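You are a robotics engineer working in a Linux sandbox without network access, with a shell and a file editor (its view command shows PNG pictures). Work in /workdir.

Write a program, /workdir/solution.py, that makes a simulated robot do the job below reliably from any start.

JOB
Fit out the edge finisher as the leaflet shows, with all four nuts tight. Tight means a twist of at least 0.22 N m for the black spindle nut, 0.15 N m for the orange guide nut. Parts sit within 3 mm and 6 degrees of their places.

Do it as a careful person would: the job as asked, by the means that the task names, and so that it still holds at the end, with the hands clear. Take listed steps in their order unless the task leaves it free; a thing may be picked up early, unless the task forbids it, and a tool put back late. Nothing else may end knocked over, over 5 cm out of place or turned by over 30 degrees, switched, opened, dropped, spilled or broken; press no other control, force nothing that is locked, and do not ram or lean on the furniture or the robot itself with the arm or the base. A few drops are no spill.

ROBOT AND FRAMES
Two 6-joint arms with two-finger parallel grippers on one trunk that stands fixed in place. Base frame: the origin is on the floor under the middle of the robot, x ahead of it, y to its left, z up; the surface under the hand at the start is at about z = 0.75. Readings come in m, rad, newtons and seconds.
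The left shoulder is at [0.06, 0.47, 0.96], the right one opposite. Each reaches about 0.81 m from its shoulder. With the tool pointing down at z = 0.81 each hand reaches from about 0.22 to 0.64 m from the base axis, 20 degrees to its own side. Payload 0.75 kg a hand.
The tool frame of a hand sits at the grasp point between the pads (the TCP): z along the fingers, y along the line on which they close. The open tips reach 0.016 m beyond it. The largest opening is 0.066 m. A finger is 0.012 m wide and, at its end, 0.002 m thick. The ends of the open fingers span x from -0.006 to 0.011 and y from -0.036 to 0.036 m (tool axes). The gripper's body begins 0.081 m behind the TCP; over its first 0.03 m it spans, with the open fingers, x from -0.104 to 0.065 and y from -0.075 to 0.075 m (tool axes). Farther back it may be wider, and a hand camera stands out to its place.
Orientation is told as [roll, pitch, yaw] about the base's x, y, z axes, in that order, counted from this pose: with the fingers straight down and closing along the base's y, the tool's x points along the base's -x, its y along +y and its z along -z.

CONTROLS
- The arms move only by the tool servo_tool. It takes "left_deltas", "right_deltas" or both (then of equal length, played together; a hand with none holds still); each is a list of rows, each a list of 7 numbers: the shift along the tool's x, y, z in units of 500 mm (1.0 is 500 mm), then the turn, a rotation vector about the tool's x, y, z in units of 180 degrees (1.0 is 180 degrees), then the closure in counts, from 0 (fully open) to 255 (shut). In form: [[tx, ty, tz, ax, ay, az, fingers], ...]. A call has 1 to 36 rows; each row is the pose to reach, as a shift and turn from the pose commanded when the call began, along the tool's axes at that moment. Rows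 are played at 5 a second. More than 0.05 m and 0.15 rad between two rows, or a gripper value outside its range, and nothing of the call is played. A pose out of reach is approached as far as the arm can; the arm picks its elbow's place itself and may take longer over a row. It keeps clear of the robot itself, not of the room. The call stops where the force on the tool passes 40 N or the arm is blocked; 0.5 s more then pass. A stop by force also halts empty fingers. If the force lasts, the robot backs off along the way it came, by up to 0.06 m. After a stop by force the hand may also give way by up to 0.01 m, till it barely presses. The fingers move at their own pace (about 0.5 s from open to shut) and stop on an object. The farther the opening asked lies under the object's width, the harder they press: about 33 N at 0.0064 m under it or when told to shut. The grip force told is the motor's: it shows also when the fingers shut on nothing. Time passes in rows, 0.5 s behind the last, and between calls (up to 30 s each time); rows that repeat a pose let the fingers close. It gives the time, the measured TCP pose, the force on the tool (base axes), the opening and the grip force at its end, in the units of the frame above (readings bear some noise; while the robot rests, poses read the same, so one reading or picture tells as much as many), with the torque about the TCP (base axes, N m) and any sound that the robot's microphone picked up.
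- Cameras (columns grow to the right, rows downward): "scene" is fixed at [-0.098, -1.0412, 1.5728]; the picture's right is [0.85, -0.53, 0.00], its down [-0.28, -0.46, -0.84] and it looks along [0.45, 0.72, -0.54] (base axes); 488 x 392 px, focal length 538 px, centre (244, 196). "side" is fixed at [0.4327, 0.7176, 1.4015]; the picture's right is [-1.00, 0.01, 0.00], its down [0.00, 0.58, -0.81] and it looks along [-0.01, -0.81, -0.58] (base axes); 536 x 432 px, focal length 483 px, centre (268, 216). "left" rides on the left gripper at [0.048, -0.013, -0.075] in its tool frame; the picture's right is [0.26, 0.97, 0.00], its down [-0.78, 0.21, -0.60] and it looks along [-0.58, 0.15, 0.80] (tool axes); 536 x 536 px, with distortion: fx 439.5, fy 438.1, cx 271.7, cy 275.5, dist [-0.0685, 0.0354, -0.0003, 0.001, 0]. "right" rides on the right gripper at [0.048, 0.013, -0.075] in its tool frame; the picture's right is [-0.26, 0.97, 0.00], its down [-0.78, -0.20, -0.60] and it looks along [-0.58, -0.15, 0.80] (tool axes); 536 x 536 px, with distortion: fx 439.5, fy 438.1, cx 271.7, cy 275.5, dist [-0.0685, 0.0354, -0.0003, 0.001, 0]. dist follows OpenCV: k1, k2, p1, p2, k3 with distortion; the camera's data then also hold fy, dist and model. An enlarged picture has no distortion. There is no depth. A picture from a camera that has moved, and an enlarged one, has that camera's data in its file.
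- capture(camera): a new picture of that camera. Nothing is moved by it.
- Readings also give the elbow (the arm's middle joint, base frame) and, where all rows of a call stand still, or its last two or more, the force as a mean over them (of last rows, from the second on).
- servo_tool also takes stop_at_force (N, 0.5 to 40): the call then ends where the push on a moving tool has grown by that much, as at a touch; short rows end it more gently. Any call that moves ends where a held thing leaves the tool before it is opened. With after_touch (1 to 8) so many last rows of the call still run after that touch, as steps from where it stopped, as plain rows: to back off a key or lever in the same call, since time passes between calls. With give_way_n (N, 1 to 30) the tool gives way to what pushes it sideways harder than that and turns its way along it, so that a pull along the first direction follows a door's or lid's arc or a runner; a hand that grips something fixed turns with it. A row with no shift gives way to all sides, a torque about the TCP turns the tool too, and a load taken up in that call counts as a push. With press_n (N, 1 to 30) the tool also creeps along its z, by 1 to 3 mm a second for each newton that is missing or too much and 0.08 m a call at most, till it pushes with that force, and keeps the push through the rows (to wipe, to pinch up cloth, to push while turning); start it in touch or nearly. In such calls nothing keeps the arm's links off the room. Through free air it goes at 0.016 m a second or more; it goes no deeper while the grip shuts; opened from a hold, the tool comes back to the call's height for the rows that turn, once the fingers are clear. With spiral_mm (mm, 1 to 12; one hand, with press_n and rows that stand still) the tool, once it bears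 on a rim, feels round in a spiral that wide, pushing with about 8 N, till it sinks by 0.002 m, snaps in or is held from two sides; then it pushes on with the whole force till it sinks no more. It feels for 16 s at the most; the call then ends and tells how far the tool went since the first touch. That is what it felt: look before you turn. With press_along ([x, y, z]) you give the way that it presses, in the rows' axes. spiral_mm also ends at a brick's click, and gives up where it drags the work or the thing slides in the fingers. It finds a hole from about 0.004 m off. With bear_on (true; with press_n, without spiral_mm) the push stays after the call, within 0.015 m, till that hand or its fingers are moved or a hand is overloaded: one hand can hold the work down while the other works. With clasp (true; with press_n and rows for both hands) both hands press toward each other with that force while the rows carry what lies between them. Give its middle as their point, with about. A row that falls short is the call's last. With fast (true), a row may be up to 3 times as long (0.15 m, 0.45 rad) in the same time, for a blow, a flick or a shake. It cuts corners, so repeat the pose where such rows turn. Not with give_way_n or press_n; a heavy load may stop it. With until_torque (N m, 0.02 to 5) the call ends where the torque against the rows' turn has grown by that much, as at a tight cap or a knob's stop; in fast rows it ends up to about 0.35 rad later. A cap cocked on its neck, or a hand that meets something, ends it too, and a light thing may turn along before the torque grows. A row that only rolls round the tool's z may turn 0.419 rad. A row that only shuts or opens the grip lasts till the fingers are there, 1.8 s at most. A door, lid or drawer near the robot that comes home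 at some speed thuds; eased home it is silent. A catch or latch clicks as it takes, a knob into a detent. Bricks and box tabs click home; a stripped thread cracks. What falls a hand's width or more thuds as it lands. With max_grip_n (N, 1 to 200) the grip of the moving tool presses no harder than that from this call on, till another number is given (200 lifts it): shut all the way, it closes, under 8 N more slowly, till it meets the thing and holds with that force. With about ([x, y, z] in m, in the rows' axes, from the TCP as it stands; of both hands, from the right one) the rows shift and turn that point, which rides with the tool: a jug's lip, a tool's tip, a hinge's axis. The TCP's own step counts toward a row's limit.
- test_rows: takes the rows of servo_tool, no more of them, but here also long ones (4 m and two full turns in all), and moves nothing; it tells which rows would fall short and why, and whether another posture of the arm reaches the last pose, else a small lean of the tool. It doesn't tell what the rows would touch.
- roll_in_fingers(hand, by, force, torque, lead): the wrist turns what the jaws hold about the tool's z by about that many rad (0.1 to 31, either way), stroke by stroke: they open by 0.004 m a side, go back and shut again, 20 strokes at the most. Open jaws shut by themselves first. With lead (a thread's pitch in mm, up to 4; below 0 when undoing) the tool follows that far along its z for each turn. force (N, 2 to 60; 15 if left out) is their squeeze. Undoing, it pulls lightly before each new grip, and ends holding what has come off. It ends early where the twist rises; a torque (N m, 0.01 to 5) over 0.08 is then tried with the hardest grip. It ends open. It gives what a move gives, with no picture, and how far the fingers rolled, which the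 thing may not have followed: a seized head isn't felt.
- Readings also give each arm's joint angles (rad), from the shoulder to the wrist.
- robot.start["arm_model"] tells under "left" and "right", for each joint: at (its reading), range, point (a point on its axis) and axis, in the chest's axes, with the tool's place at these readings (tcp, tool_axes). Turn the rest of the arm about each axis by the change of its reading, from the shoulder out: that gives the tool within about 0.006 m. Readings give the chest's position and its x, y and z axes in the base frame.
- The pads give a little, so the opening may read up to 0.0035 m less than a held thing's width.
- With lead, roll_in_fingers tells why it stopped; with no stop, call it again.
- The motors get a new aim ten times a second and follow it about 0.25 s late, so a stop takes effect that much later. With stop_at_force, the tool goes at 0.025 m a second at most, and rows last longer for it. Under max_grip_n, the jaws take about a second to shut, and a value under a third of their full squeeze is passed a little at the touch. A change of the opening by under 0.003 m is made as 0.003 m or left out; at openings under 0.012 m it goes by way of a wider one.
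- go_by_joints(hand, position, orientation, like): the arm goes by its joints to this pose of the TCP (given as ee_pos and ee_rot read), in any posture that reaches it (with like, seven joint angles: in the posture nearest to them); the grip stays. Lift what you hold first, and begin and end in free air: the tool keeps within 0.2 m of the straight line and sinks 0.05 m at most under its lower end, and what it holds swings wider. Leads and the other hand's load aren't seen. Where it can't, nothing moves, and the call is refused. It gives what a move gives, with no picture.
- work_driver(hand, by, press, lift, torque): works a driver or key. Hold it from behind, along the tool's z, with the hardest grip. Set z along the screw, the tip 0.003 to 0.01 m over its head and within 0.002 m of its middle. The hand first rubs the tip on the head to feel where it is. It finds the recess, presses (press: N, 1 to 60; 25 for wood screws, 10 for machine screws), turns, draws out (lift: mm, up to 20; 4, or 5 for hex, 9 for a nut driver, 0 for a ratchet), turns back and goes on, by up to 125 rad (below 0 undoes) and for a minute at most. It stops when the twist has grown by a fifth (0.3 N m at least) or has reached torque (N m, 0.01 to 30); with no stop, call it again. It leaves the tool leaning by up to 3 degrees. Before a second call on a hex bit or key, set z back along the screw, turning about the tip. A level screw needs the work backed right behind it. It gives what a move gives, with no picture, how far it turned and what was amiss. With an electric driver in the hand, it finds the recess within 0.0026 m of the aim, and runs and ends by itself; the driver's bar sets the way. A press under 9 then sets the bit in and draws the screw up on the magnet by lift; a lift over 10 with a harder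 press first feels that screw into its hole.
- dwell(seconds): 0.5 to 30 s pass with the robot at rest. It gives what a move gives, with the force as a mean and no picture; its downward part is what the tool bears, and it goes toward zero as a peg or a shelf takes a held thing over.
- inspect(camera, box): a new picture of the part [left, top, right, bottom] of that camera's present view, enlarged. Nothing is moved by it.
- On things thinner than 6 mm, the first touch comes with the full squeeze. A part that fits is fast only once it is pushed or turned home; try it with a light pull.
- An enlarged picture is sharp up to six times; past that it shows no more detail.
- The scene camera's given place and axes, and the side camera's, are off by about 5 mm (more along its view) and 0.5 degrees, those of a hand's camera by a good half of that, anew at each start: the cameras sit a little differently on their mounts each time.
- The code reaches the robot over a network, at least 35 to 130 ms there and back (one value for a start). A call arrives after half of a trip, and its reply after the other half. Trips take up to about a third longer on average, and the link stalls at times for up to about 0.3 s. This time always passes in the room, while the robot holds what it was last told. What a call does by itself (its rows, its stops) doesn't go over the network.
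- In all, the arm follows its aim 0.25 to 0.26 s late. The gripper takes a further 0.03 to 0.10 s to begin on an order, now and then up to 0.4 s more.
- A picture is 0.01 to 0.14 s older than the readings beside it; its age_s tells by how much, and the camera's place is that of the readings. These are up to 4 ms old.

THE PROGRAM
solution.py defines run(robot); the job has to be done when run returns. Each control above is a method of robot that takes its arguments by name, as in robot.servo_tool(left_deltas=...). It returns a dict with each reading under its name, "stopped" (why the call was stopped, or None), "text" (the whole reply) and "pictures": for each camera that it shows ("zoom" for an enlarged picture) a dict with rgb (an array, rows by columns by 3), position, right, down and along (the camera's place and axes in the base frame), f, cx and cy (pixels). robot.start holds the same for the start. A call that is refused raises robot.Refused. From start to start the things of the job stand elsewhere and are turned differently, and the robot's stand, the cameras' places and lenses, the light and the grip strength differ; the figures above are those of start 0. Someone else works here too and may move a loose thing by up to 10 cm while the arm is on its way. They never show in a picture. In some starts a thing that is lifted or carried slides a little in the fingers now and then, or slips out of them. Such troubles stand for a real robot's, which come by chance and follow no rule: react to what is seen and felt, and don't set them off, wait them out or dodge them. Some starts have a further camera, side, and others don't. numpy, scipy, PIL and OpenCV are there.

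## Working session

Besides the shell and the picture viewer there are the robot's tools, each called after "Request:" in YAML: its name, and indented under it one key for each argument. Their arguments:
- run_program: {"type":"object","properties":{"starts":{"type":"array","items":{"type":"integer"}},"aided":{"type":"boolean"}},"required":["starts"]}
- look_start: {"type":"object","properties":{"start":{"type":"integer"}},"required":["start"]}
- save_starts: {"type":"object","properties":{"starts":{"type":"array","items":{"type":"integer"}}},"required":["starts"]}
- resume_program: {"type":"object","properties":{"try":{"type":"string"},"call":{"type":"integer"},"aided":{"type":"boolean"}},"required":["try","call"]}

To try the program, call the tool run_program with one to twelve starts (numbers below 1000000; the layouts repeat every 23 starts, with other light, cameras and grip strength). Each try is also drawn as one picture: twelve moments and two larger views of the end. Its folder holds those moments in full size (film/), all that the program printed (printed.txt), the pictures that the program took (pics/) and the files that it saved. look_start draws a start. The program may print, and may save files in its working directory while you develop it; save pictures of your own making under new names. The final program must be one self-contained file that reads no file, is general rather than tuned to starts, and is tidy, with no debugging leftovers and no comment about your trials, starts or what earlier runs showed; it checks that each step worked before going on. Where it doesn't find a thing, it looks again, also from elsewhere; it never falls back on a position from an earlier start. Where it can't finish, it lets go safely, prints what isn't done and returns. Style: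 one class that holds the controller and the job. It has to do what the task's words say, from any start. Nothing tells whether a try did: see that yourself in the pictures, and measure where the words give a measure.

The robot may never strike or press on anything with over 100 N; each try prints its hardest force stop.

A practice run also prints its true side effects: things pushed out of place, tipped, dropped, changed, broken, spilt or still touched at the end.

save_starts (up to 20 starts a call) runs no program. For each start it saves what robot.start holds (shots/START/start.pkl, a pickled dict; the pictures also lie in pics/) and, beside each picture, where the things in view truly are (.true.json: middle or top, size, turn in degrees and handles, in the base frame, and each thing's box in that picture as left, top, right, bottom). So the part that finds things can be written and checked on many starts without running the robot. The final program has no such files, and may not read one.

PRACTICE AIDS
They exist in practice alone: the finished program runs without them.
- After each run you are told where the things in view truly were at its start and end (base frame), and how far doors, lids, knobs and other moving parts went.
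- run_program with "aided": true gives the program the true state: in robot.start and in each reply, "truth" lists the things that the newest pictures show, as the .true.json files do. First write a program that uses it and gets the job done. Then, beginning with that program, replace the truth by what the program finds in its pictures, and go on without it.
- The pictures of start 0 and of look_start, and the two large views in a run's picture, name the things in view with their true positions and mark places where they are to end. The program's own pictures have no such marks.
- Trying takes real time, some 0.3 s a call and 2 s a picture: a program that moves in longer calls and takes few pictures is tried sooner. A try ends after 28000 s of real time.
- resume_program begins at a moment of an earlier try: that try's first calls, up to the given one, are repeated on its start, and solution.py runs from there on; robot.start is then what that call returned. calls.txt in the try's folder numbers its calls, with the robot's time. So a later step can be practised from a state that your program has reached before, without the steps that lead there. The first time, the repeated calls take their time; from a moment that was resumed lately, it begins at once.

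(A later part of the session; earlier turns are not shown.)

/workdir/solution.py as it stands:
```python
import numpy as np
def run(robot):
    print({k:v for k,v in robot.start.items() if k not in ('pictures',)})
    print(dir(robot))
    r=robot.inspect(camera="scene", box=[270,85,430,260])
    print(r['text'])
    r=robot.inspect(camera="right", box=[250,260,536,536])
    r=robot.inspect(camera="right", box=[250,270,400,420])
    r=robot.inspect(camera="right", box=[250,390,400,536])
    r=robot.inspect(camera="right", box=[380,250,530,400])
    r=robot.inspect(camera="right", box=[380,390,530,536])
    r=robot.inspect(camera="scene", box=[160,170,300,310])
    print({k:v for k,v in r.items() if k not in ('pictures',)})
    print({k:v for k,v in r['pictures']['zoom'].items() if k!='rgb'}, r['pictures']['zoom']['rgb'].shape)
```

View /workdir/v/scene.png

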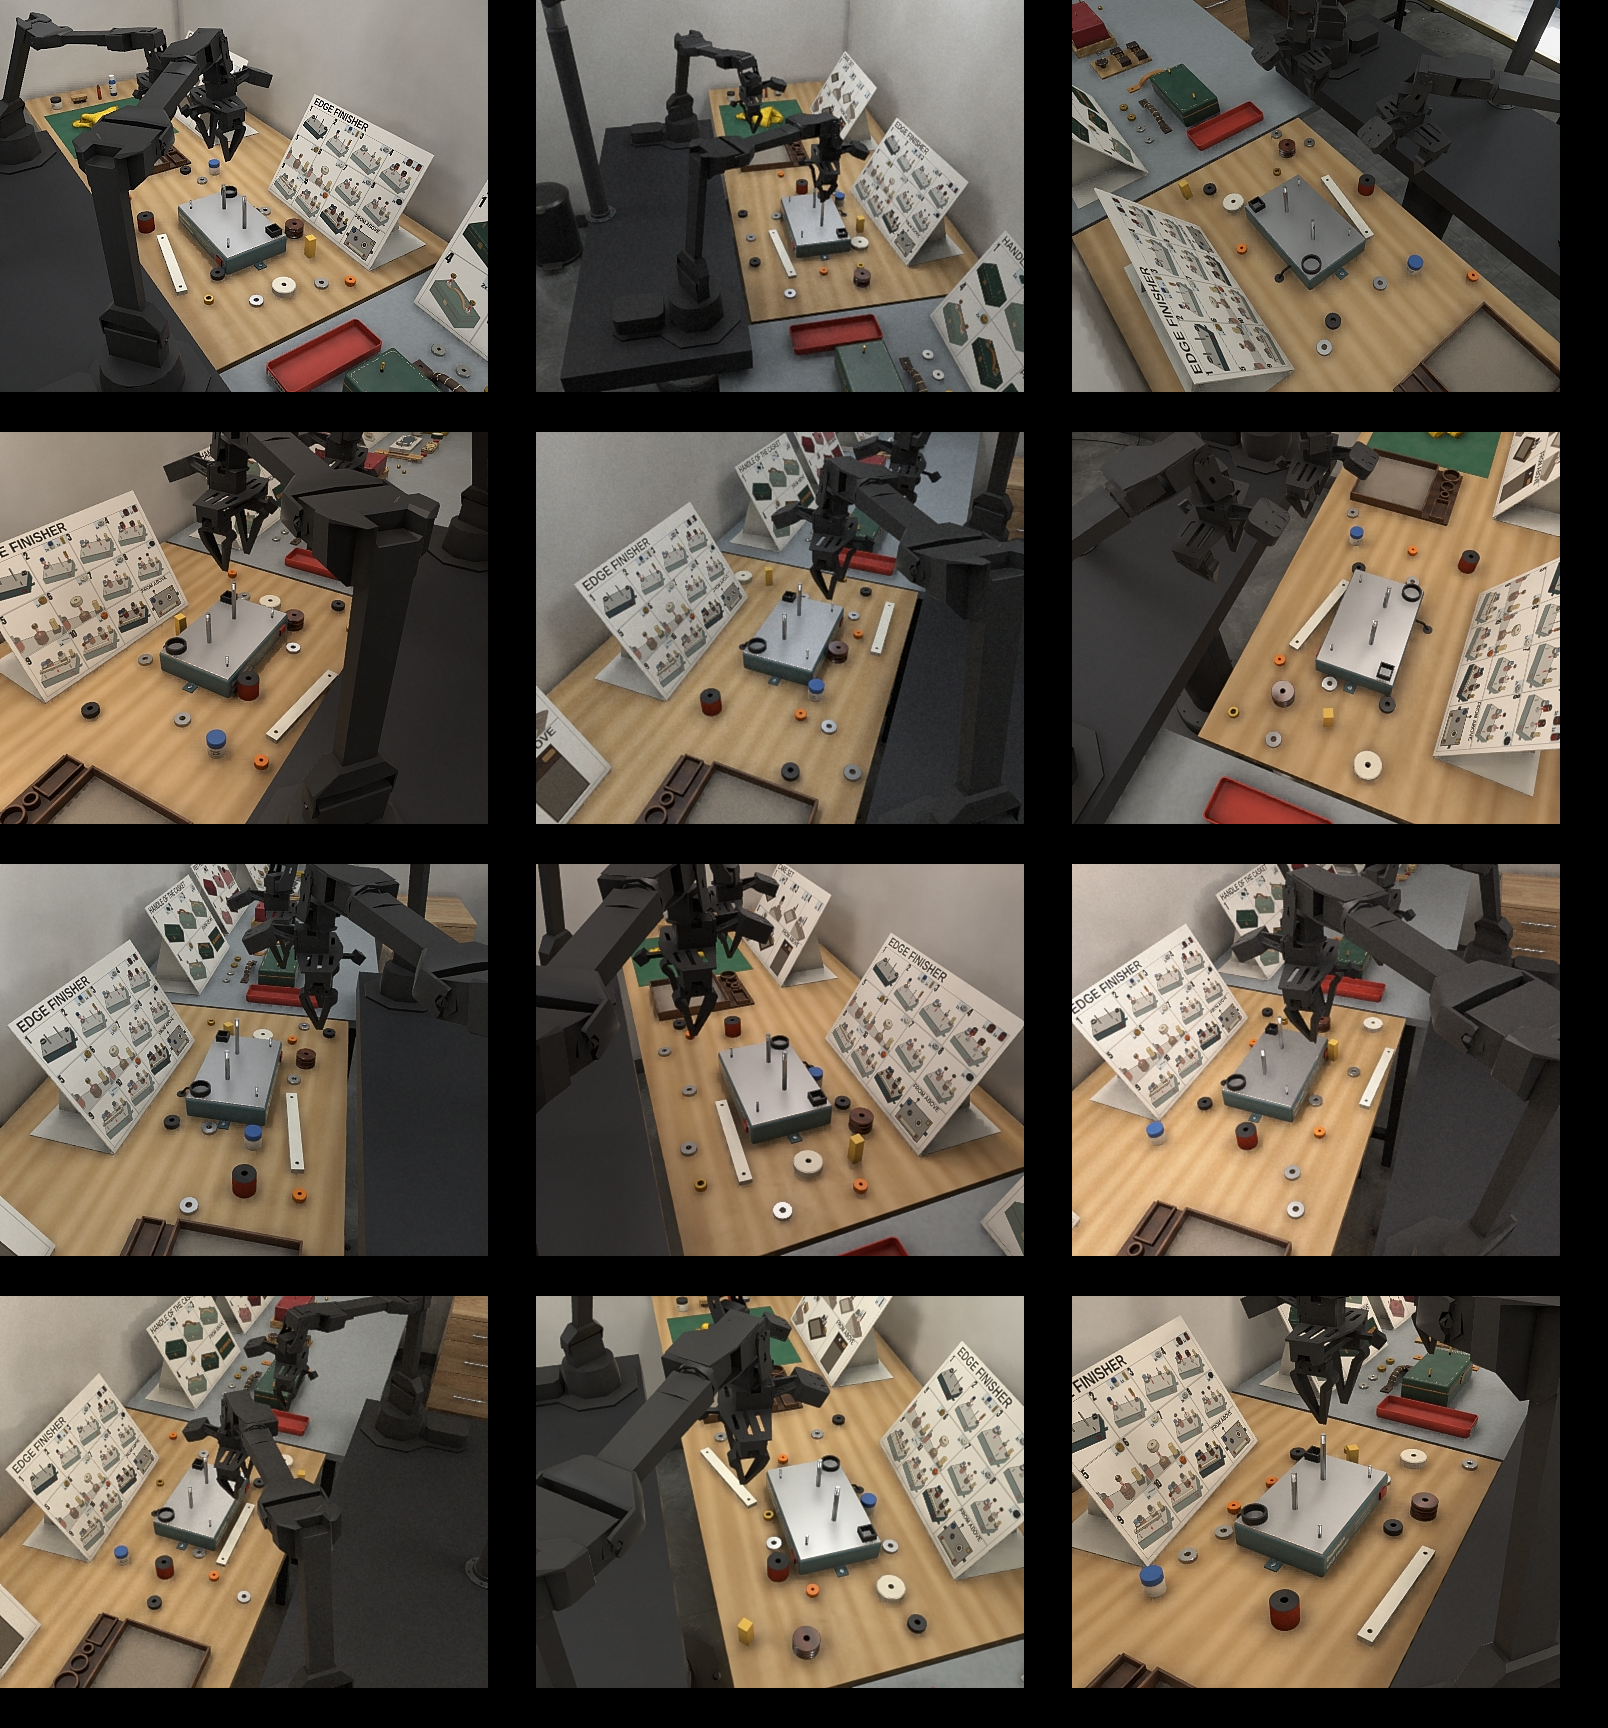

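View /workdir/v/side.png

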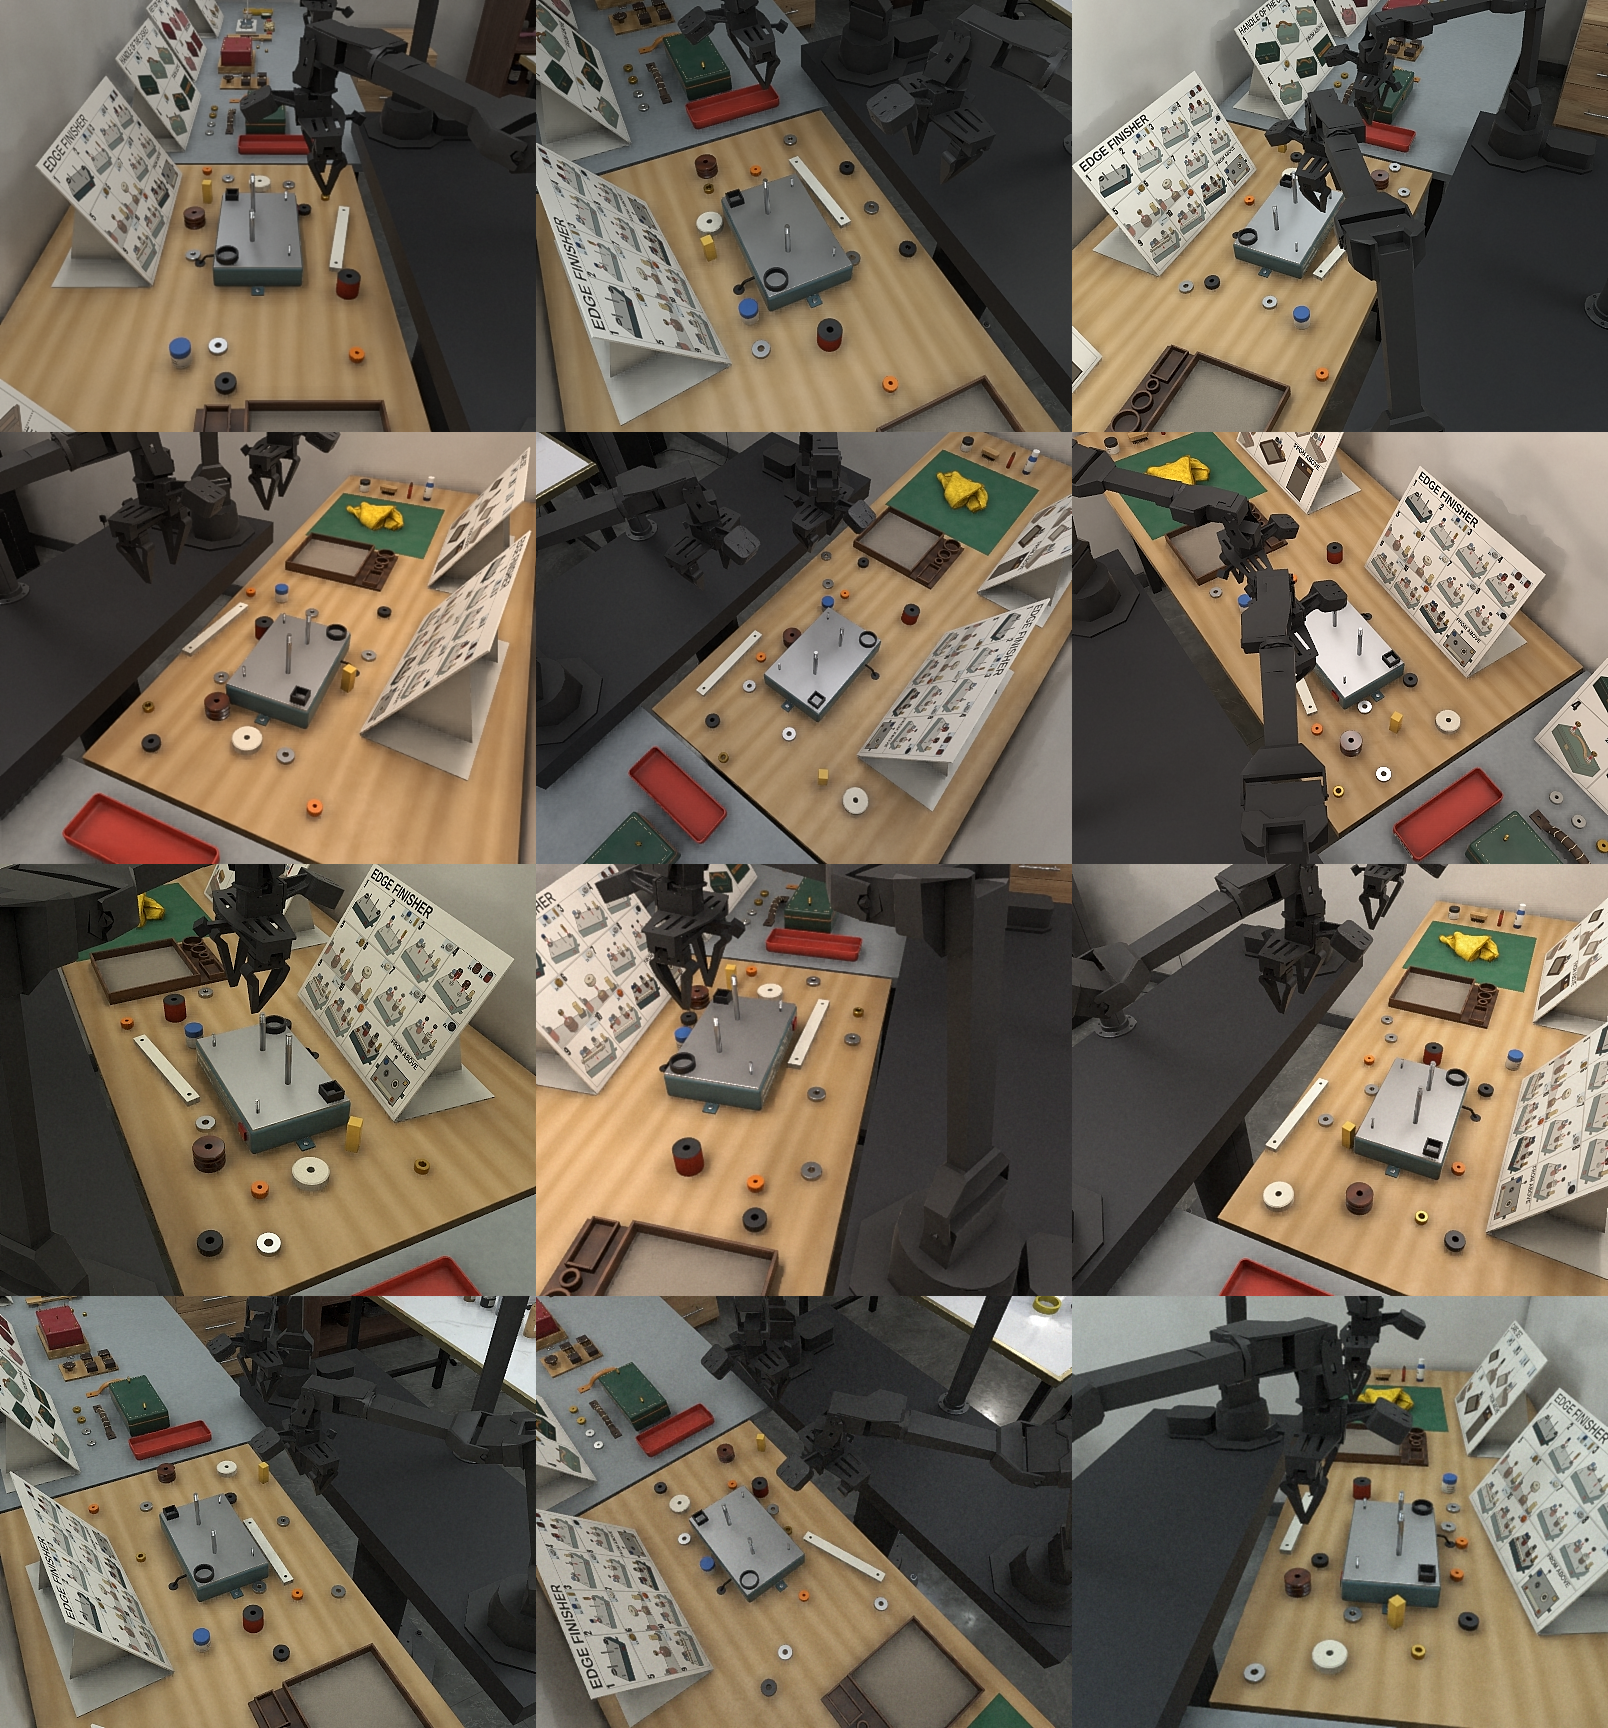

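```bash
cd /workdir; python3 -c "
import json,pickle,glob
import numpy as np
for s in range(12):
  th={}
  for f in glob.glob(f'shots/{s}/pics/*.true.json'):
    for t in json.load(open(f))['things']:
      th[(t['name'],tuple(t['centre']))]=t
  st=pickle.load(open(f'shots/{s}/start.pkl','rb'))
  print(s,len(th),st['left_ee_pos'],st['right_ee_pos'],st['chest position'])
  print('   ',' '.join(f\"{k[0].split()[0][:5]}({k[1][0]*1000:.0f},{k[1][1]*1000:.0f}{',t%d'%t['tilt'] if t['tilt'] else ''}{',y%d'%t['yaw'] if 'strap' in k[0] else ''})\" for k,t in sorted(th.items())), set(t['foot_top_z'][0] for t in th.values()))
print(st['arm_model']['right'])
print(st.keys())
for c in ('left','right'): print({k:v for k,v in st['pictures'][c].items() if k!='rgb'})
"
python3 -c "
from PIL import Image
W=Image.new('RGB',(536*3,536*2))
for k,(s,c) in enumerate([(1,'left'),(3,'left'),(7,'left'),(1,'right'),(6,'right'),(11,'right')]):
    W.paste(Image.open(f'/workdir/shots/{s}/pics/000_{c}.png'),((k%3)*536,(k//3)*536))
W.save(f'/workdir/v/a.png')
"; pip list 2>/dev/null
```

```text
0 16 [0.3454, 0.078, 1.0246] [0.331, -0.2559, 1.1097] [0.0001, -0.0, 0.9601]
    beesw(569,-259) black(340,-211) black(492,259) brass(285,-271) care(396,400) felt(444,-327) groov(589,-168) littl(566,211) orang(283,206) orang(583,-390) sandi(276,52) steel(371,-328) steel(509,185) steel(526,-358) steel(579,-49,t4) strap(269,-113,y-102) {0.75}
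1 16 [0.2794, 0.0791, 1.0627] [0.4116, -0.2736, 1.0265] [-0.0, -0.0003, 0.96]
    beesw(587,-124) black(231,26) black(237,-221) brass(537,-293) felt(564,-196) groov(522,-350) littl(564,33) orang(401,245) orang(425,-298) sandi(455,131) scrap(395,-533) steel(242,-100) steel(313,-364) steel(339,-2) steel(569,100) strap(323,-190,y96) {0.75}
2 16 [0.3429, 0.0876, 1.0249] [0.3594, -0.2132, 1.0267] [-0.0002, 0.0002, 0.9599]
    beesw(661,-324) black(585,176) black(607,-301) brass(431,-242) felt(582,-222) groov(361,-289) littl(359,196) orang(270,295) orang(640,-93) sandi(281,-46) scrap(445,-483) steel(290,-277) steel(344,-365) steel(445,175) steel(633,206) strap(361,-36,y-100) {0.75}
3 16 [0.348, 0.2328, 1.0729] [0.2846, -0.0557, 1.0584] [-0.0001, -0.0001, 0.9598]
    beesw(563,119) black(294,-169) black(565,402) brass(234,-97) felt(444,-92) groov(358,-47) littl(313,357) orang(232,343) orang(601,-166) sandi(337,204) scrap(395,-333) steel(320,35) steel(406,330) steel(518,-90) steel(575,232) strap(227,179,y82) {0.75}
4 16 [0.3315, 0.1245, 1.0264] [0.2648, -0.1182, 1.0814] [0.0, -0.0, 0.9599]
    beesw(617,-217) black(327,358) black(336,-271) brass(415,-317) felt(698,-209) groov(336,19) leafl(736,85) littl(344,161) orang(309,-72) orang(355,227) sandi(537,274) steel(222,315) steel(292,232) steel(339,-150) steel(494,-183) strap(256,-130,y92) {0.75}
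5 15 [0.3247, 0.1413, 1.0263] [0.2718, -0.1011, 1.0895] [0.0, -0.0, 0.96]
    beesw(478,-168) black(412,223) black(579,-93) brass(292,-221) felt(580,-224) groov(372,-150) littl(375,312) orang(333,-79) orang(520,327) sandi(658,333) steel(335,401) steel(391,-242) steel(453,-90) steel(545,235) strap(372,69,y77) {0.75}
6 16 [0.2799, 0.0765, 1.0528] [0.3684, -0.1981, 1.0269] [-0.0, 0.0, 0.9601]
    beesw(508,-265) black(248,-347) black(549,72) brass(577,-346) felt(420,-294) groov(298,-203) leafl(709,-44) littl(376,93) orang(274,204) orang(341,-292) sandi(371,201) steel(317,-377) steel(319,-128) steel(456,259) steel(471,69) strap(301,39,y99) {0.75}
7 16 [0.4139, 0.2551, 1.0264] [0.2711, -0.1038, 1.0837] [-0.0001, -0.0001, 0.9601]
    beesw(530,-167) black(307,401) black(575,-27) brass(248,-133) care(396,550) felt(441,-155) groov(581,-95) littl(548,57) orang(324,342) orang(507,-233) sandi(433,325) steel(245,-40) steel(251,297) steel(279,129) steel(363,-231) strap(329,-44,y-93) {0.75}
8 15 [0.3328, 0.2529, 1.0867] [0.2881, -0.0363, 1.0672] [0.0001, 0.0001, 0.9602]
    beesw(393,-51) black(618,204) black(633,-180) brass(571,-158) felt(327,-216) groov(461,-169) littl(662,321) orang(345,201) orang(607,-33) sandi(481,267) steel(327,-13) steel(329,382) steel(364,310) steel(384,111) strap(267,-15,y-94) {0.75}
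9 16 [0.3372, 0.1088, 1.0259] [0.3103, -0.1706, 1.072] [-0.0, 0.0001, 0.9601]
    beesw(277,-220) black(388,-185) black(478,283) brass(653,-90) care(446,450) felt(350,-298) groov(504,-343) littl(611,194) orang(380,165) orang(711,-296) sandi(497,190) steel(293,194) steel(302,-55) steel(444,108) steel(590,-252) strap(380,15,y90) {0.75}
10 15 [0.3441, 0.0842, 1.0259] [0.3164, -0.1598, 1.0746] [0.0002, -0.0001, 0.9601]
    beesw(283,-272) black(583,-327) black(652,266) brass(392,-6) felt(568,-247) groov(380,-312) littl(605,-43) orang(424,-213) orang(470,157) sandi(374,-151) steel(342,283) steel(383,-82) steel(581,230) steel(611,-152) strap(330,137,y109) {0.75}
11 16 [0.3562, 0.2193, 1.0533] [0.333, -0.1197, 1.0264] [0.0, 0.0, 0.96]
    beesw(456,-63) black(309,78) black(577,-51) brass(493,-123) felt(357,-149) groov(280,4) littl(575,385) orang(567,65) orang(585,165) sandi(370,337) scrap(395,-333) steel(249,-190) steel(384,-53) steel(563,225) steel(579,302) strap(244,211,y86) {0.75}
{'at': [0.90897, 0.30299, 0.0, 1.27636, 0.0, 1.57324, 0.9067], 'range': [[-3.05433, 3.05433], [-1.81514, 1.22173], [0.0, 0.0], [0.03491, 3.10669], [-3.05433, 3.05433], [-1.8326, 2.19911], [-3.05433, 3.05433]], 'point': [[0.06, -0.47, -0.0481], [0.06, -0.47, 0.0], [0.06, -0.47, 0.0], [0.1499, -0.3546, 0.2686], [0.2728, -0.1968, 0.2669], [0.3343, -0.1179, 0.266], [0.3336, -0.1188, 0.1613]], 'axis': [[0.0, 0.0, 1.0], [-0.7889, 0.6146, 0.0], [0.0, 0.0, 0.0], [-0.7889, 0.6146, 0.0], [0.6146, 0.7888, -0.0085], [-0.7889, 0.6146, 0.0], [-0.0068, -0.0087, -0.9999]], 'slides': [False, False, False, False, False, False, False], 'tcp': [0.333, -0.1197, 0.0663], 'tool_axes': [[-1.0, -0.0014, 0.006], [-0.0014, 1.0, -0.0087], [-0.006, -0.0087, -0.9999]]}
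dict_keys(['stopped', 'text', 'time_s', 'left_ee_pos', 'left_ee_rot', 'left_ft_force', 'left_torque', 'left_grip_width', 'left_grasp_force', 'left_joint angles', 'left_elbow', 'right_ee_pos', 'right_ee_rot', 'right_ft_force', 'right_torque', 'right_grip_width', 'right_grasp_force', 'right_joint angles', 'right_elbow', 'chest position', 'chest axes', 'pictures', 'arm_model'])
{'position': array([0.3082, 0.2076, 1.1279]), 'right': array([-0.2544,  0.967 ,  0.0101]), 'down': array([0.7811, 0.1993, 0.5917]), 'along': array([ 0.5702,  0.1584, -0.8061]), 'f': 439.5, 'cx': 271.7, 'cy': 275.5, 'fy': 438.1, 'dist': array([-0.0685,  0.0354, -0.0003,  0.001 ,  0.    ]), 'model': 'radial', 'age_s': 0.026}
{'position': array([ 0.2854, -0.1058,  1.1013]), 'right': array([ 0.2549,  0.9669, -0.0096]), 'down': array([ 0.7792, -0.1995,  0.5942]), 'along': array([ 0.5726, -0.1589, -0.8043]), 'f': 439.5, 'cx': 271.7, 'cy': 275.5, 'fy': 438.1, 'dist': array([-0.0685,  0.0354, -0.0003,  0.001 ,  0.    ]), 'model': 'radial', 'age_s': 0.034}
```

View /workdir/v/a.png

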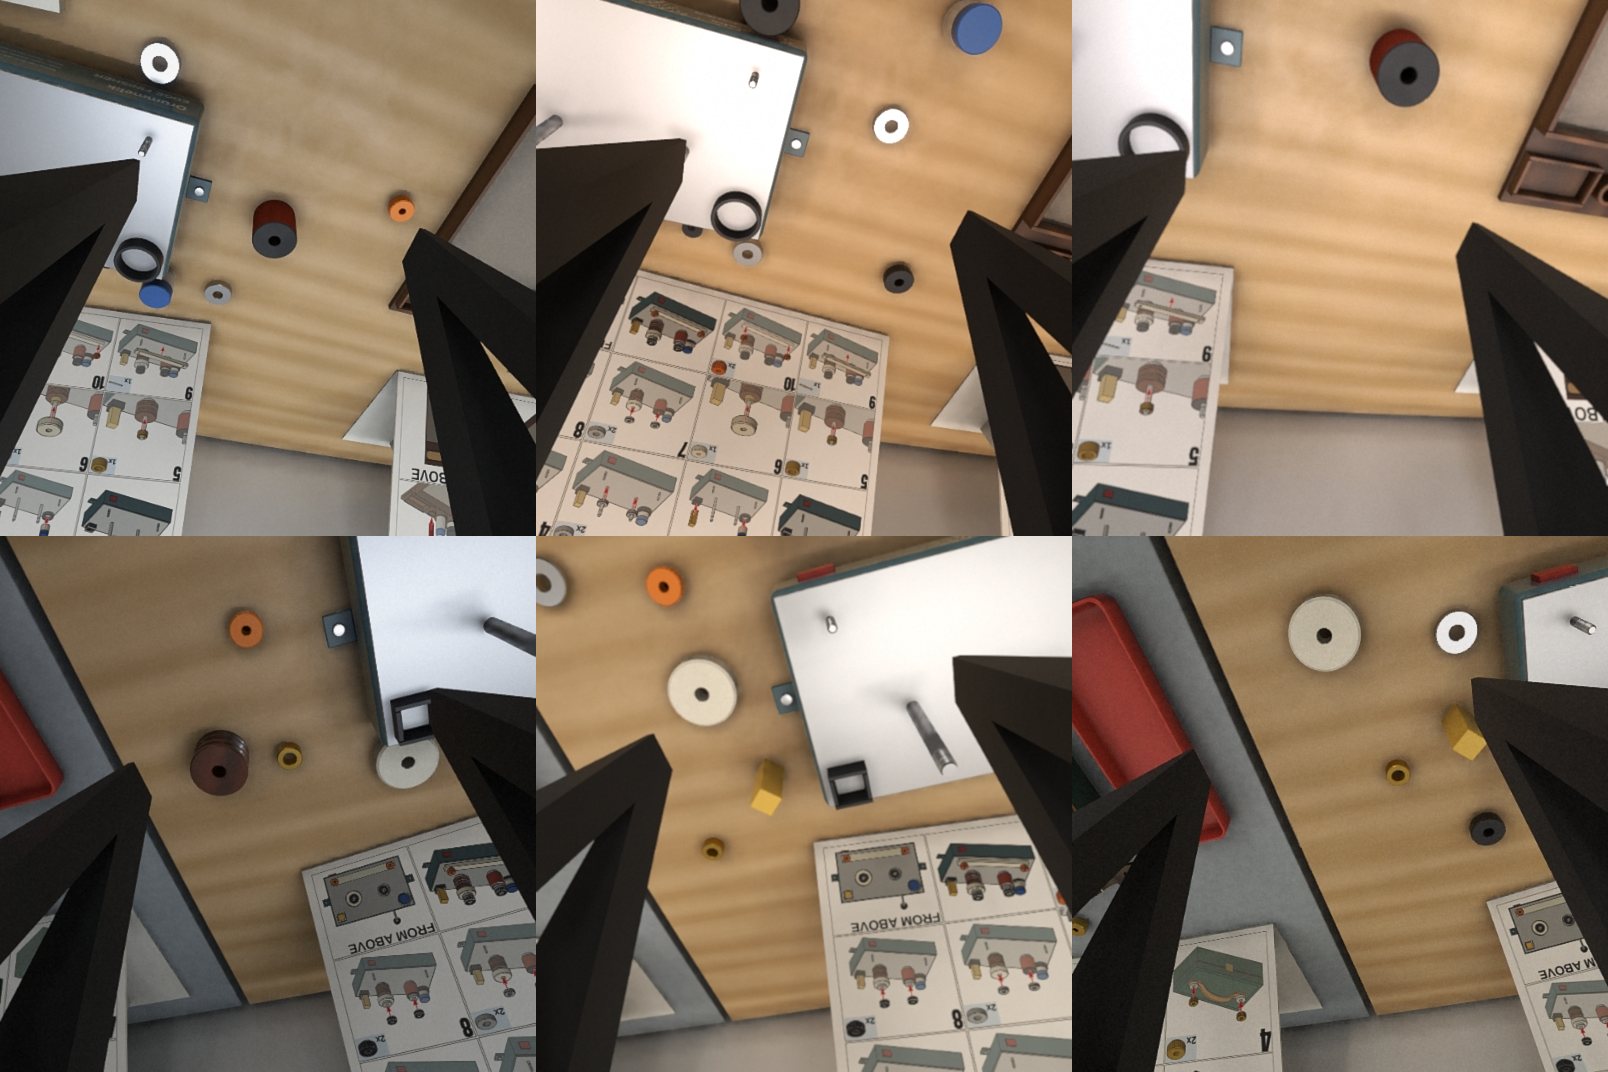

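```bash
cd /workdir; mkdir -p dev; cat > dev/base.py <<'EOF'
import numpy as np, pickle, time
from scipy.spatial.transform import Rotation as Rot
R0=np.diag([-1.,1,-1])
def rpy(r): return Rot.from_euler('xyz',r).as_matrix()@R0
class Dev:
    def __init__(s,robot):
        s.r=robot; s.last=robot.start; s.log=[('start',{},robot.start)]; s.grip={'left':0,'right':0}
    def call(s,name,**kw):
        t=time.time()
        try: r=getattr(s.r,name)(**kw)
        except s.r.Refused as e:
            print('REFUSED',name,e); return None
        if 'left_ee_pos' in r: s.last=r
        r['_dt']=time.time()-t
        s.log.append((name,kw,r)); return r
    def pose(s,h): return np.array(s.last[h+'_ee_pos']),rpy(s.last[h+'_ee_rot'])
    def rel(s,h,dp,dr=(0,0,0),step=0.03,hold=0,grip=None,**kw):
        p,R=s.pose(h)
        d=R.T@np.array(dp,float); w=R.T@np.array(dr,float)
        if grip is not None: s.grip[h]=grip
        n=int(max(1,np.ceil(np.linalg.norm(d)/step),np.ceil(np.linalg.norm(w)/0.12)))
        rows=[list(d*min(k,n)/n/0.5)+list(w*min(k,n)/n/np.pi)+[s.grip[h]] for k in range(1,n+1+hold)]
        return s.call('servo_tool',**{h+'_deltas':[[float(x) for x in r] for r in rows]},**kw)
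    def go(s,h,p,r=(0,0,0),**kw):
        p0,Ra=s.pose(h)
        return s.rel(h,np.array(p)-p0,Rot.from_matrix(rpy(r)@Ra.T).as_rotvec(),**kw)
    def save(s): pickle.dump(s.log,open('log.pkl','wb'))
EOF
cat > dev/e1.py <<'EOF'
def run(robot):
    d=Dev(robot)
    r=d.go('left',[0.3,0.35,1.05])
    print(r['text']); print(r.keys(), r['pictures'].keys(), r['_dt'])
    f=open('o.txt','w')
    for h,o in (('right',1),('left',-1)):
        for p,rr in [((0.35,-0.1,1.05),(0,0,0)),((0.33,-0.1,1.0),(0,0,0)),((0.36,-0.15,0.95),(0,0,0)),((0.4,-0.13,0.93),(0,0,0)),((0.4,-0.04,0.93),(0,0,0)),((0.4,-0.1,1.05),(0,0.4,0)),((0.45,-0.1,1.05),(0,0.55,0)),
                 ((0.44,-0.18,1.0),(0,0,0.8)),((0.44,-0.2,0.98),(0,0,1.5)),((0.44,0.0,1.0),(0,0,-0.8)),((0.44,0.03,0.98),(0,0,-1.5)),((0.36,-0.1,0.96),(0,0,0.0))]:
            r=d.go(h,p,rr,hold=2)
            print(h,p,rr,r[h+'_ee_pos'],r[h+'_ee_rot'],r[h+'_ft_force'],r['stopped'],r['time_s'],round(r['_dt'],2),list(r['pictures']),file=f)
            r=d.call('capture',camera=h)
            print('  cap',r['_dt'],file=f)
        d.go(h,[0.3,-0.4*o,1.05])
    d.save()
EOF
cat dev/base.py dev/e1.py > solution.py
```

```text
(no output)
```

Request:
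run_program:
  starts: [0]
  aided: true

```text
start 0: the program ran to its end; ended at 43 s after 51 calls; force stops 0; side effects: none; picture: runs/003_start0/film.png
truly, at the start (base frame, m): steel collar middle [0.509, 0.185, 0.754], turned -93.0 degrees; sanding drum middle [0.276, 0.052, 0.771], turned 106.0 degrees; steel collar middle [0.579, -0.049, 0.756], turned 102.0 degrees; steel collar middle [0.371, -0.328, 0.754], turned -95.0 degrees; grooved burnisher middle [0.589, -0.168, 0.766], turned -120.0 degrees; brass spacer middle [0.285, -0.271, 0.756], turned 144.0 degrees; felt buff middle [0.444, -0.327, 0.759], turned -75.0 degrees; steel collar middle [0.526, -0.358, 0.754], turned -43.0 degrees; strap guide middle [0.269, -0.113, 0.756], turned -102.0 degrees; beeswax stick middle [0.569, -0.259, 0.777], turned -6.0 degrees; little gum jar middle [0.566, 0.211, 0.77], turned 136.0 degrees; black spindle nut middle [0.492, 0.259, 0.758], turned 11.0 degrees; orange guide nut middle [0.283, 0.206, 0.758], turned -2.0 degrees; black spindle nut middle [0.34, -0.211, 0.758], turned -92.0 degrees; orange guide nut middle [0.583, -0.39, 0.758], turned -62.0 degrees; care tray middle [0.396, 0.4, 0.764], turned -90.0 degrees
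truly, at the end (base frame, m): steel collar middle [0.509, 0.185, 0.754], turned -93.0 degrees; sanding drum middle [0.276, 0.052, 0.771], turned 106.0 degrees; steel collar middle [0.579, -0.049, 0.756], turned 102.0 degrees; steel collar middle [0.371, -0.328, 0.754], turned -95.0 degrees; grooved burnisher middle [0.589, -0.168, 0.766], turned -120.0 degrees; brass spacer middle [0.285, -0.271, 0.756], turned 144.0 degrees; felt buff middle [0.444, -0.327, 0.759], turned -75.0 degrees; steel collar middle [0.526, -0.358, 0.754], turned -43.0 degrees; strap guide middle [0.269, -0.113, 0.756], turned -102.0 degrees; beeswax stick middle [0.569, -0.259, 0.777], turned -6.0 degrees; little gum jar middle [0.566, 0.211, 0.77], turned 136.0 degrees; black spindle nut middle [0.492, 0.259, 0.758], turned 11.0 degrees; orange guide nut middle [0.283, 0.206, 0.758], turned -2.0 degrees; black spindle nut middle [0.34, -0.211, 0.758], turned -92.0 degrees; orange guide nut middle [0.583, -0.39, 0.758], turned -62.0 degrees; care tray middle [0.396, 0.4, 0.764], turned -90.0 degrees
time_s: 2.6
left_ee_pos: [0.3024, 0.3486, 1.0488]
left_ee_rot: [-0.007, 0.0, 0.002]
left_ft_force: [5.2, -2.9, 2.2]
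left_torque: [-0.06, -0.18, 0.0]
left_grip_width: 0.0661
left_grasp_force: 0.1
left_joint angles: [0.459, -0.29, 0.0, 1.915, 0.007, 1.515, 0.459]
left_elbow: [0.034, 0.4832, 1.2639]
right_ee_pos: [0.3311, -0.2559, 1.1096]
right_ee_rot: [-0.007, 0.007, 0.002]
right_ft_force: [1.1, 1.1, 0.8]
right_torque: [-0.01, 0.04, 0.04]
right_grip_width: 0.0661
right_grasp_force: 0.0
right_joint angles: [0.668, -0.028, 0.0, 1.438, 0.0, 1.742, 0.667]
right_elbow: [0.1001, -0.438, 1.262]
left joints allow a turn about the tool's z of: [3.491, -2.618]
chest position: [0.0001, -0.0, 0.9601]
chest axes: [[1.0, 0.0, 0.0], [0.0, 1.0, 0.0], [0.0, 0.0, 1.0]]
dict_keys(['stopped', 'text', 'time_s', 'left_ee_pos', 'left_ee_rot', 'left_ft_force', 'left_torque', 'left_grip_width', 'left_grasp_force', 'left_joint angles', 'left_elbow', 'right_ee_pos', 'right_ee_rot', 'right_ft_force', 'right_torque', 'right_grip_width', 'right_grasp_force', 'right_joint angles', 'right_elbow', "left joints allow a turn about the tool's z of", 'chest position', 'chest axes', 'truth', 'pictures', '_dt']) dict_keys([]) 0.6015224456787109
```

```bash
cd /workdir; d=$(ls -d runs/* | tail -1); ls $d $d/pics | head -30; cat $d/o.txt
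```

```text
runs/003_start0:
calls.txt
film
film.png
log.pkl
o.txt
pics
printed.txt
solution.py

runs/003_start0/pics:
000_left.json
000_left.png
000_right.json
000_right.png
000_scene.json
000_scene.png
000_side.json
000_side.png
003_right.json
003_right.png
006_right.json
006_right.png
008_right.json
008_right.png
010_right.json
010_right.png
012_right.json
012_right.png
015_right.json
right (0.35, -0.1, 1.05) (0, 0, 0) [0.35, -0.101, 1.0507] [-0.004, -0.002, -0.003] [-6.5, -9.0, -5.0] None 4.8 0.47 []
  cap 0.47816920280456543
right (0.33, -0.1, 1.0) (0, 0, 0) [0.3324, -0.098, 0.9873] [-0.025, 0.014, -0.004] [7.0, 9.4, 1.7] None 6.2 0.32 []
  cap 0.4381246566772461
right (0.36, -0.15, 0.95) (0, 0, 0) [0.3583, -0.1492, 0.9511] [0.007, 0.005, 0.009] [6.6, 7.4, 1.4] None 7.8 0.33 []
  cap 0.40996503829956055
right (0.4, -0.13, 0.93) (0, 0, 0) [0.3977, -0.1307, 0.9425] [0.025, -0.016, -0.005] [-7.6, -6.7, -2.3] None 9.2 0.32 []
  cap 0.4225139617919922
right (0.4, -0.04, 0.93) (0, 0, 0) [0.403, -0.0419, 0.9288] [-0.003, -0.002, 0.0] [-9.6, -11.8, -3.2] None 11.0 0.39 []
  cap 0.42348790168762207
right (0.4, -0.1, 1.05) (0, 0.4, 0) [0.3997, -0.0769, 1.0083] [-0.004, 0.264, 0.0] [-2.9, -2.6, -0.6] None 12.4 0.34 []
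  cap 0.4739375114440918
right (0.45, -0.1, 1.05) (0, 0.55, 0) [0.3996, -0.0771, 1.0082] [-0.005, 0.265, 0.002] [-2.6, -3.1, 0.0] None 13.2 0.21 []
  cap 0.43375349044799805
right (0.44, -0.18, 1.0) (0, 0, 0.8) [0.4404, -0.18, 0.9866] [0.01, 0.024, 0.798] [9.7, 7.2, 2.7] None 15.6 0.51 []
  cap 0.43853282928466797
right (0.44, -0.2, 0.98) (0, 0, 1.5) [0.4402, -0.2005, 0.981] [0.0, -0.002, 1.496] [9.0, 6.6, 2.4] None 17.8 0.45 []
  cap 0.4969189167022705
right (0.44, 0.0, 1.0) (0, 0, -0.8) [0.4377, -0.0601, 1.0081] [0.016, -0.021, -0.129] [-4.6, -5.4, -1.4] None 21.4 0.7 []
  cap 0.482928991317749
right (0.44, 0.03, 0.98) (0, 0, -1.5) [0.4373, -0.0592, 1.0075] [0.017, -0.021, -0.164] [-3.7, -3.8, -1.4] None 22.2 0.22 []
  cap 0.6521921157836914
right (0.36, -0.1, 0.96) (0, 0, 0.0) [0.3603, -0.0982, 0.9458] [-0.026, 0.015, -0.005] [7.1, 8.7, 1.5] None 24.2 0.38 []
  cap 0.6649856567382812
left (0.35, -0.1, 1.05) (0, 0, 0) [0.3349, 0.0161, 1.0519] [0.002, -0.01, -0.005] [-4.1, 7.8, -3.5] None 30.0 0.62 []
  cap 0.6444065570831299
left (0.33, -0.1, 1.0) (0, 0, 0) [0.3346, 0.014, 1.0506] [0.0, -0.012, -0.005] [-2.8, 6.2, -2.9] None 30.8 0.23 []
  cap 0.5038378238677979
left (0.36, -0.15, 0.95) (0, 0, 0) [0.3344, 0.013, 1.0489] [0.002, -0.01, -0.005] [-3.6, 6.1, -2.1] None 31.6 0.22 []
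  cap 0.5586681365966797
left (0.4, -0.13, 0.93) (0, 0, 0) [0.3338, 0.0126, 1.0483] [0.002, -0.01, -0.005] [-3.2, 5.8, -2.5] None 32.5 0.23 []
  cap 0.5660853385925293
left (0.4, -0.04, 0.93) (0, 0, 0) [0.3383, 0.0074, 1.0349] [0.005, -0.008, -0.005] [-3.6, 5.3, -1.4] None 33.3 0.23 []
  cap 0.7196862697601318
left (0.4, -0.1, 1.05) (0, 0.4, 0) [0.3386, 0.007, 1.0347] [0.003, -0.01, -0.004] [-3.0, 4.2, 0.0] None 34.1 0.21 []
  cap 0.5700457096099854
left (0.45, -0.1, 1.05) (0, 0.55, 0) [0.3387, 0.007, 1.0347] [0.003, -0.01, -0.004] [-2.2, 4.1, -0.7] None 34.9 0.21 []
  cap 0.5382673740386963
left (0.44, -0.18, 1.0) (0, 0, 0.8) [0.3398, 0.0073, 1.0344] [0.0, -0.005, 0.0] [-3.3, 4.8, 0.5] None 35.9 0.25 []
  cap 0.6551766395568848
left (0.44, -0.2, 0.98) (0, 0, 1.5) [0.3398, 0.0073, 1.033] [0.002, -0.005, 0.004] [-2.9, 4.0, -1.0] None 36.6 0.23 []
  cap 0.5773108005523682
left (0.44, 0.0, 1.0) (0, 0, -0.8) [0.3428, 0.0069, 1.0312] [-0.002, -0.009, -0.016] [0.1, -0.9, 0.6] None 37.6 0.22 []
  cap 0.5805623531341553
left (0.44, 0.03, 0.98) (0, 0, -1.5) [0.3678, 0.0157, 1.0183] [-0.002, -0.007, -0.417] [-1.6, 2.5, 0.5] None 39.0 0.36 []
  cap 0.5642757415771484
left (0.36, -0.1, 0.96) (0, 0, 0.0) [0.3691, 0.0134, 1.0149] [-0.003, -0.011, -0.408] [-2.3, 4.1, -1.1] None 39.8 0.21 []
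  cap 0.500946044921875
```

```bash
cd /workdir; cat > dev/mont.py <<'EOF'
import sys
from PIL import Image, ImageDraw
def mont(files,out='/workdir/v/a.png',cols=3,size=None,label=True):
    ims=[Image.open(f).convert('RGB') if isinstance(f,str) else Image.fromarray(f) for f in files]
    if size: ims=[i.resize((size,int(size*i.size[1]/i.size[0])),Image.LANCZOS) for i in ims]
    w=max(i.size[0] for i in ims);h=max(i.size[1] for i in ims)
    W=Image.new('RGB',(w*min(cols,len(ims)),h*((len(ims)+cols-1)//cols)))
    for k,i in enumerate(ims):
        if label: ImageDraw.Draw(i).text((2,2),files[k].split('/')[-1] if isinstance(files[k],str) else str(k),fill=(0,255,0))
        W.paste(i,((k%cols)*w,(k//cols)*h))
    W.save(out)
if __name__=='__main__':
    mont(sys.argv[3:],cols=int(sys.argv[1]),size=int(sys.argv[2]) or None)
EOF
python3 dev/mont.py 3 0 $(ls runs/003_start0/pics/*right.png | sed -n '2p;4p;6p;7p;9p;10p')
```

```text
(no output)
```

View /workdir/v/a.png

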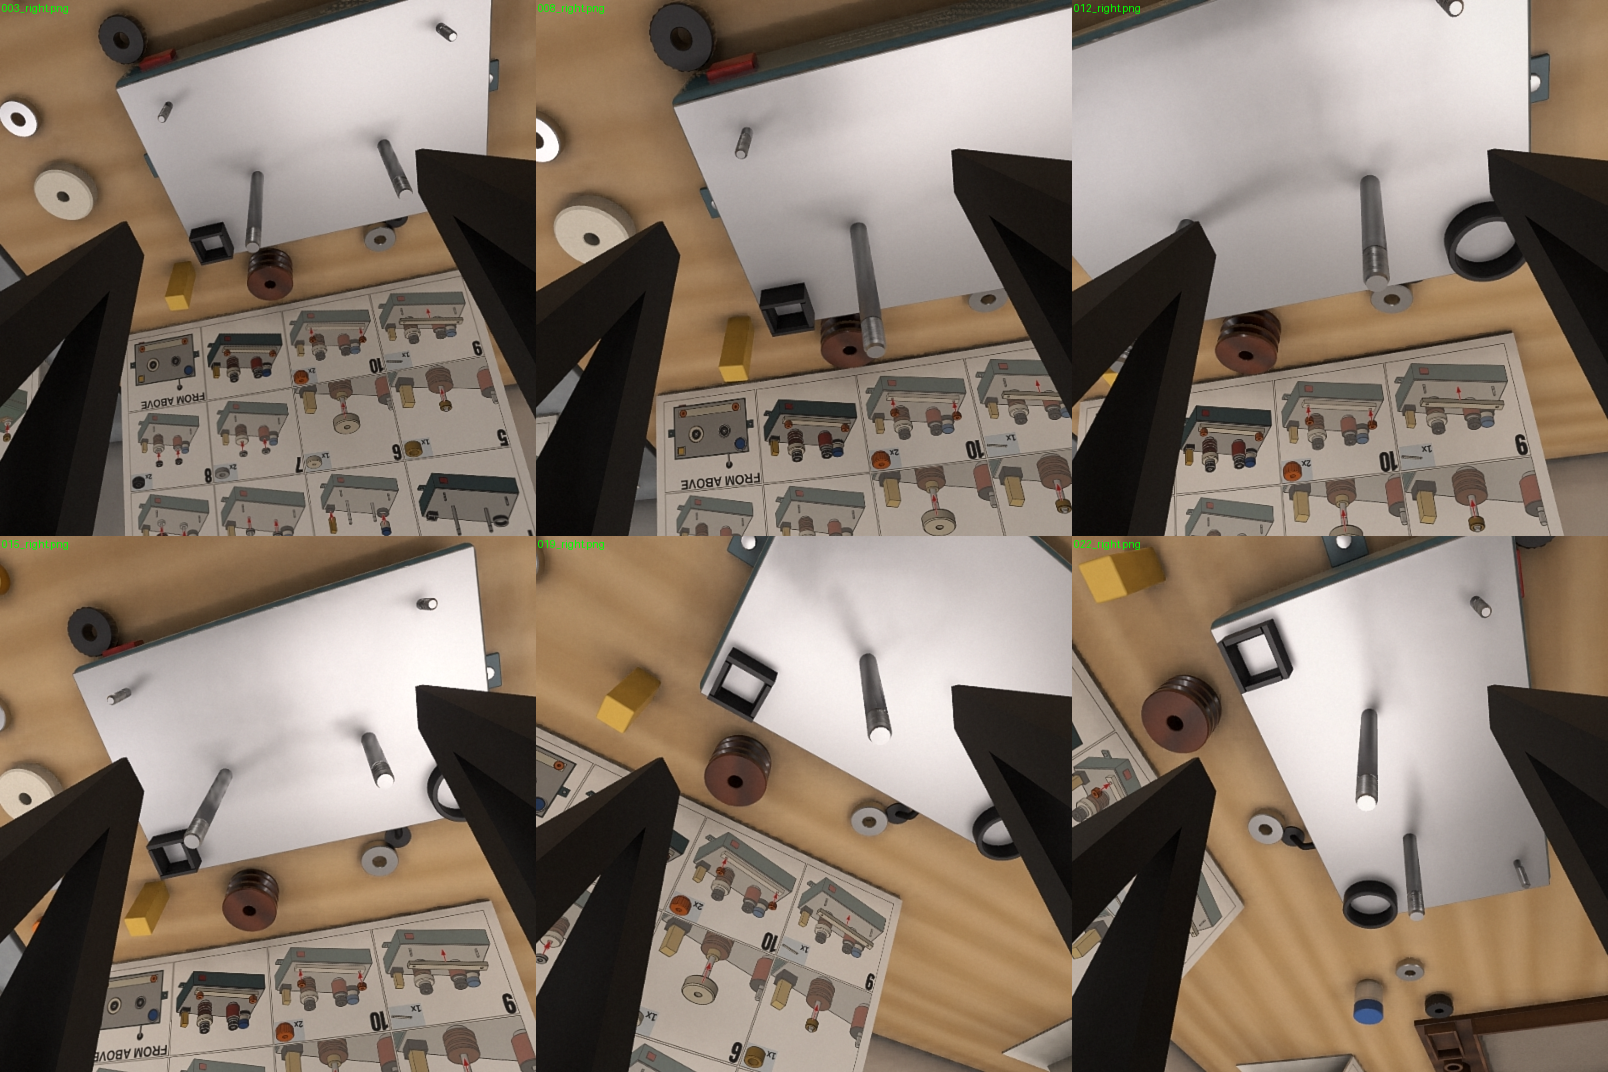

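```bash
cd /workdir; cat > dev/e2.py <<'EOF'
def proj(pic,X):
    d=np.array(X)-pic['position']; z=d@pic['along']
    return pic['cx']+pic['f']*(d@pic['right'])/z, pic['cy']+pic['f']*(d@pic['down'])/z
def run(robot):
    d=Dev(robot)
    d.go('left',[0.25,0.55,1.05])
    d.go('right',[0.3,-0.45,1.0])
    for cam in ('scene','side'):
        pic=robot.start['pictures'][cam]
        u,v=proj(pic,[0.45,-0.1,0.8])
        d.call('inspect',camera=cam,box=[int(u-70),int(v-57),int(u+70),int(v+57)])
    d.go('right',[0.42,-0.15,1.0],(0,-0.45,0.2))
    d.call('capture',camera='right')
    d.call('inspect',camera='right',box=[100,100,420,420])
    d.go('right',[0.3,-0.45,1.0])
    pic=robot.start['pictures']['side']
    for yaw in (0,-1.57,1.57):
        d.go('left',[0.43,0.2,0.9],(0,0,yaw),hold=2)
        u,v=proj(pic,[0.43,0.2,0.99])
        d.call('inspect',camera='side',box=[int(u-110),int(v-89),int(u+110),int(v+89)])
    d.save()
EOF
cat dev/base.py dev/e2.py > solution.py
```

```text
(no output)
```

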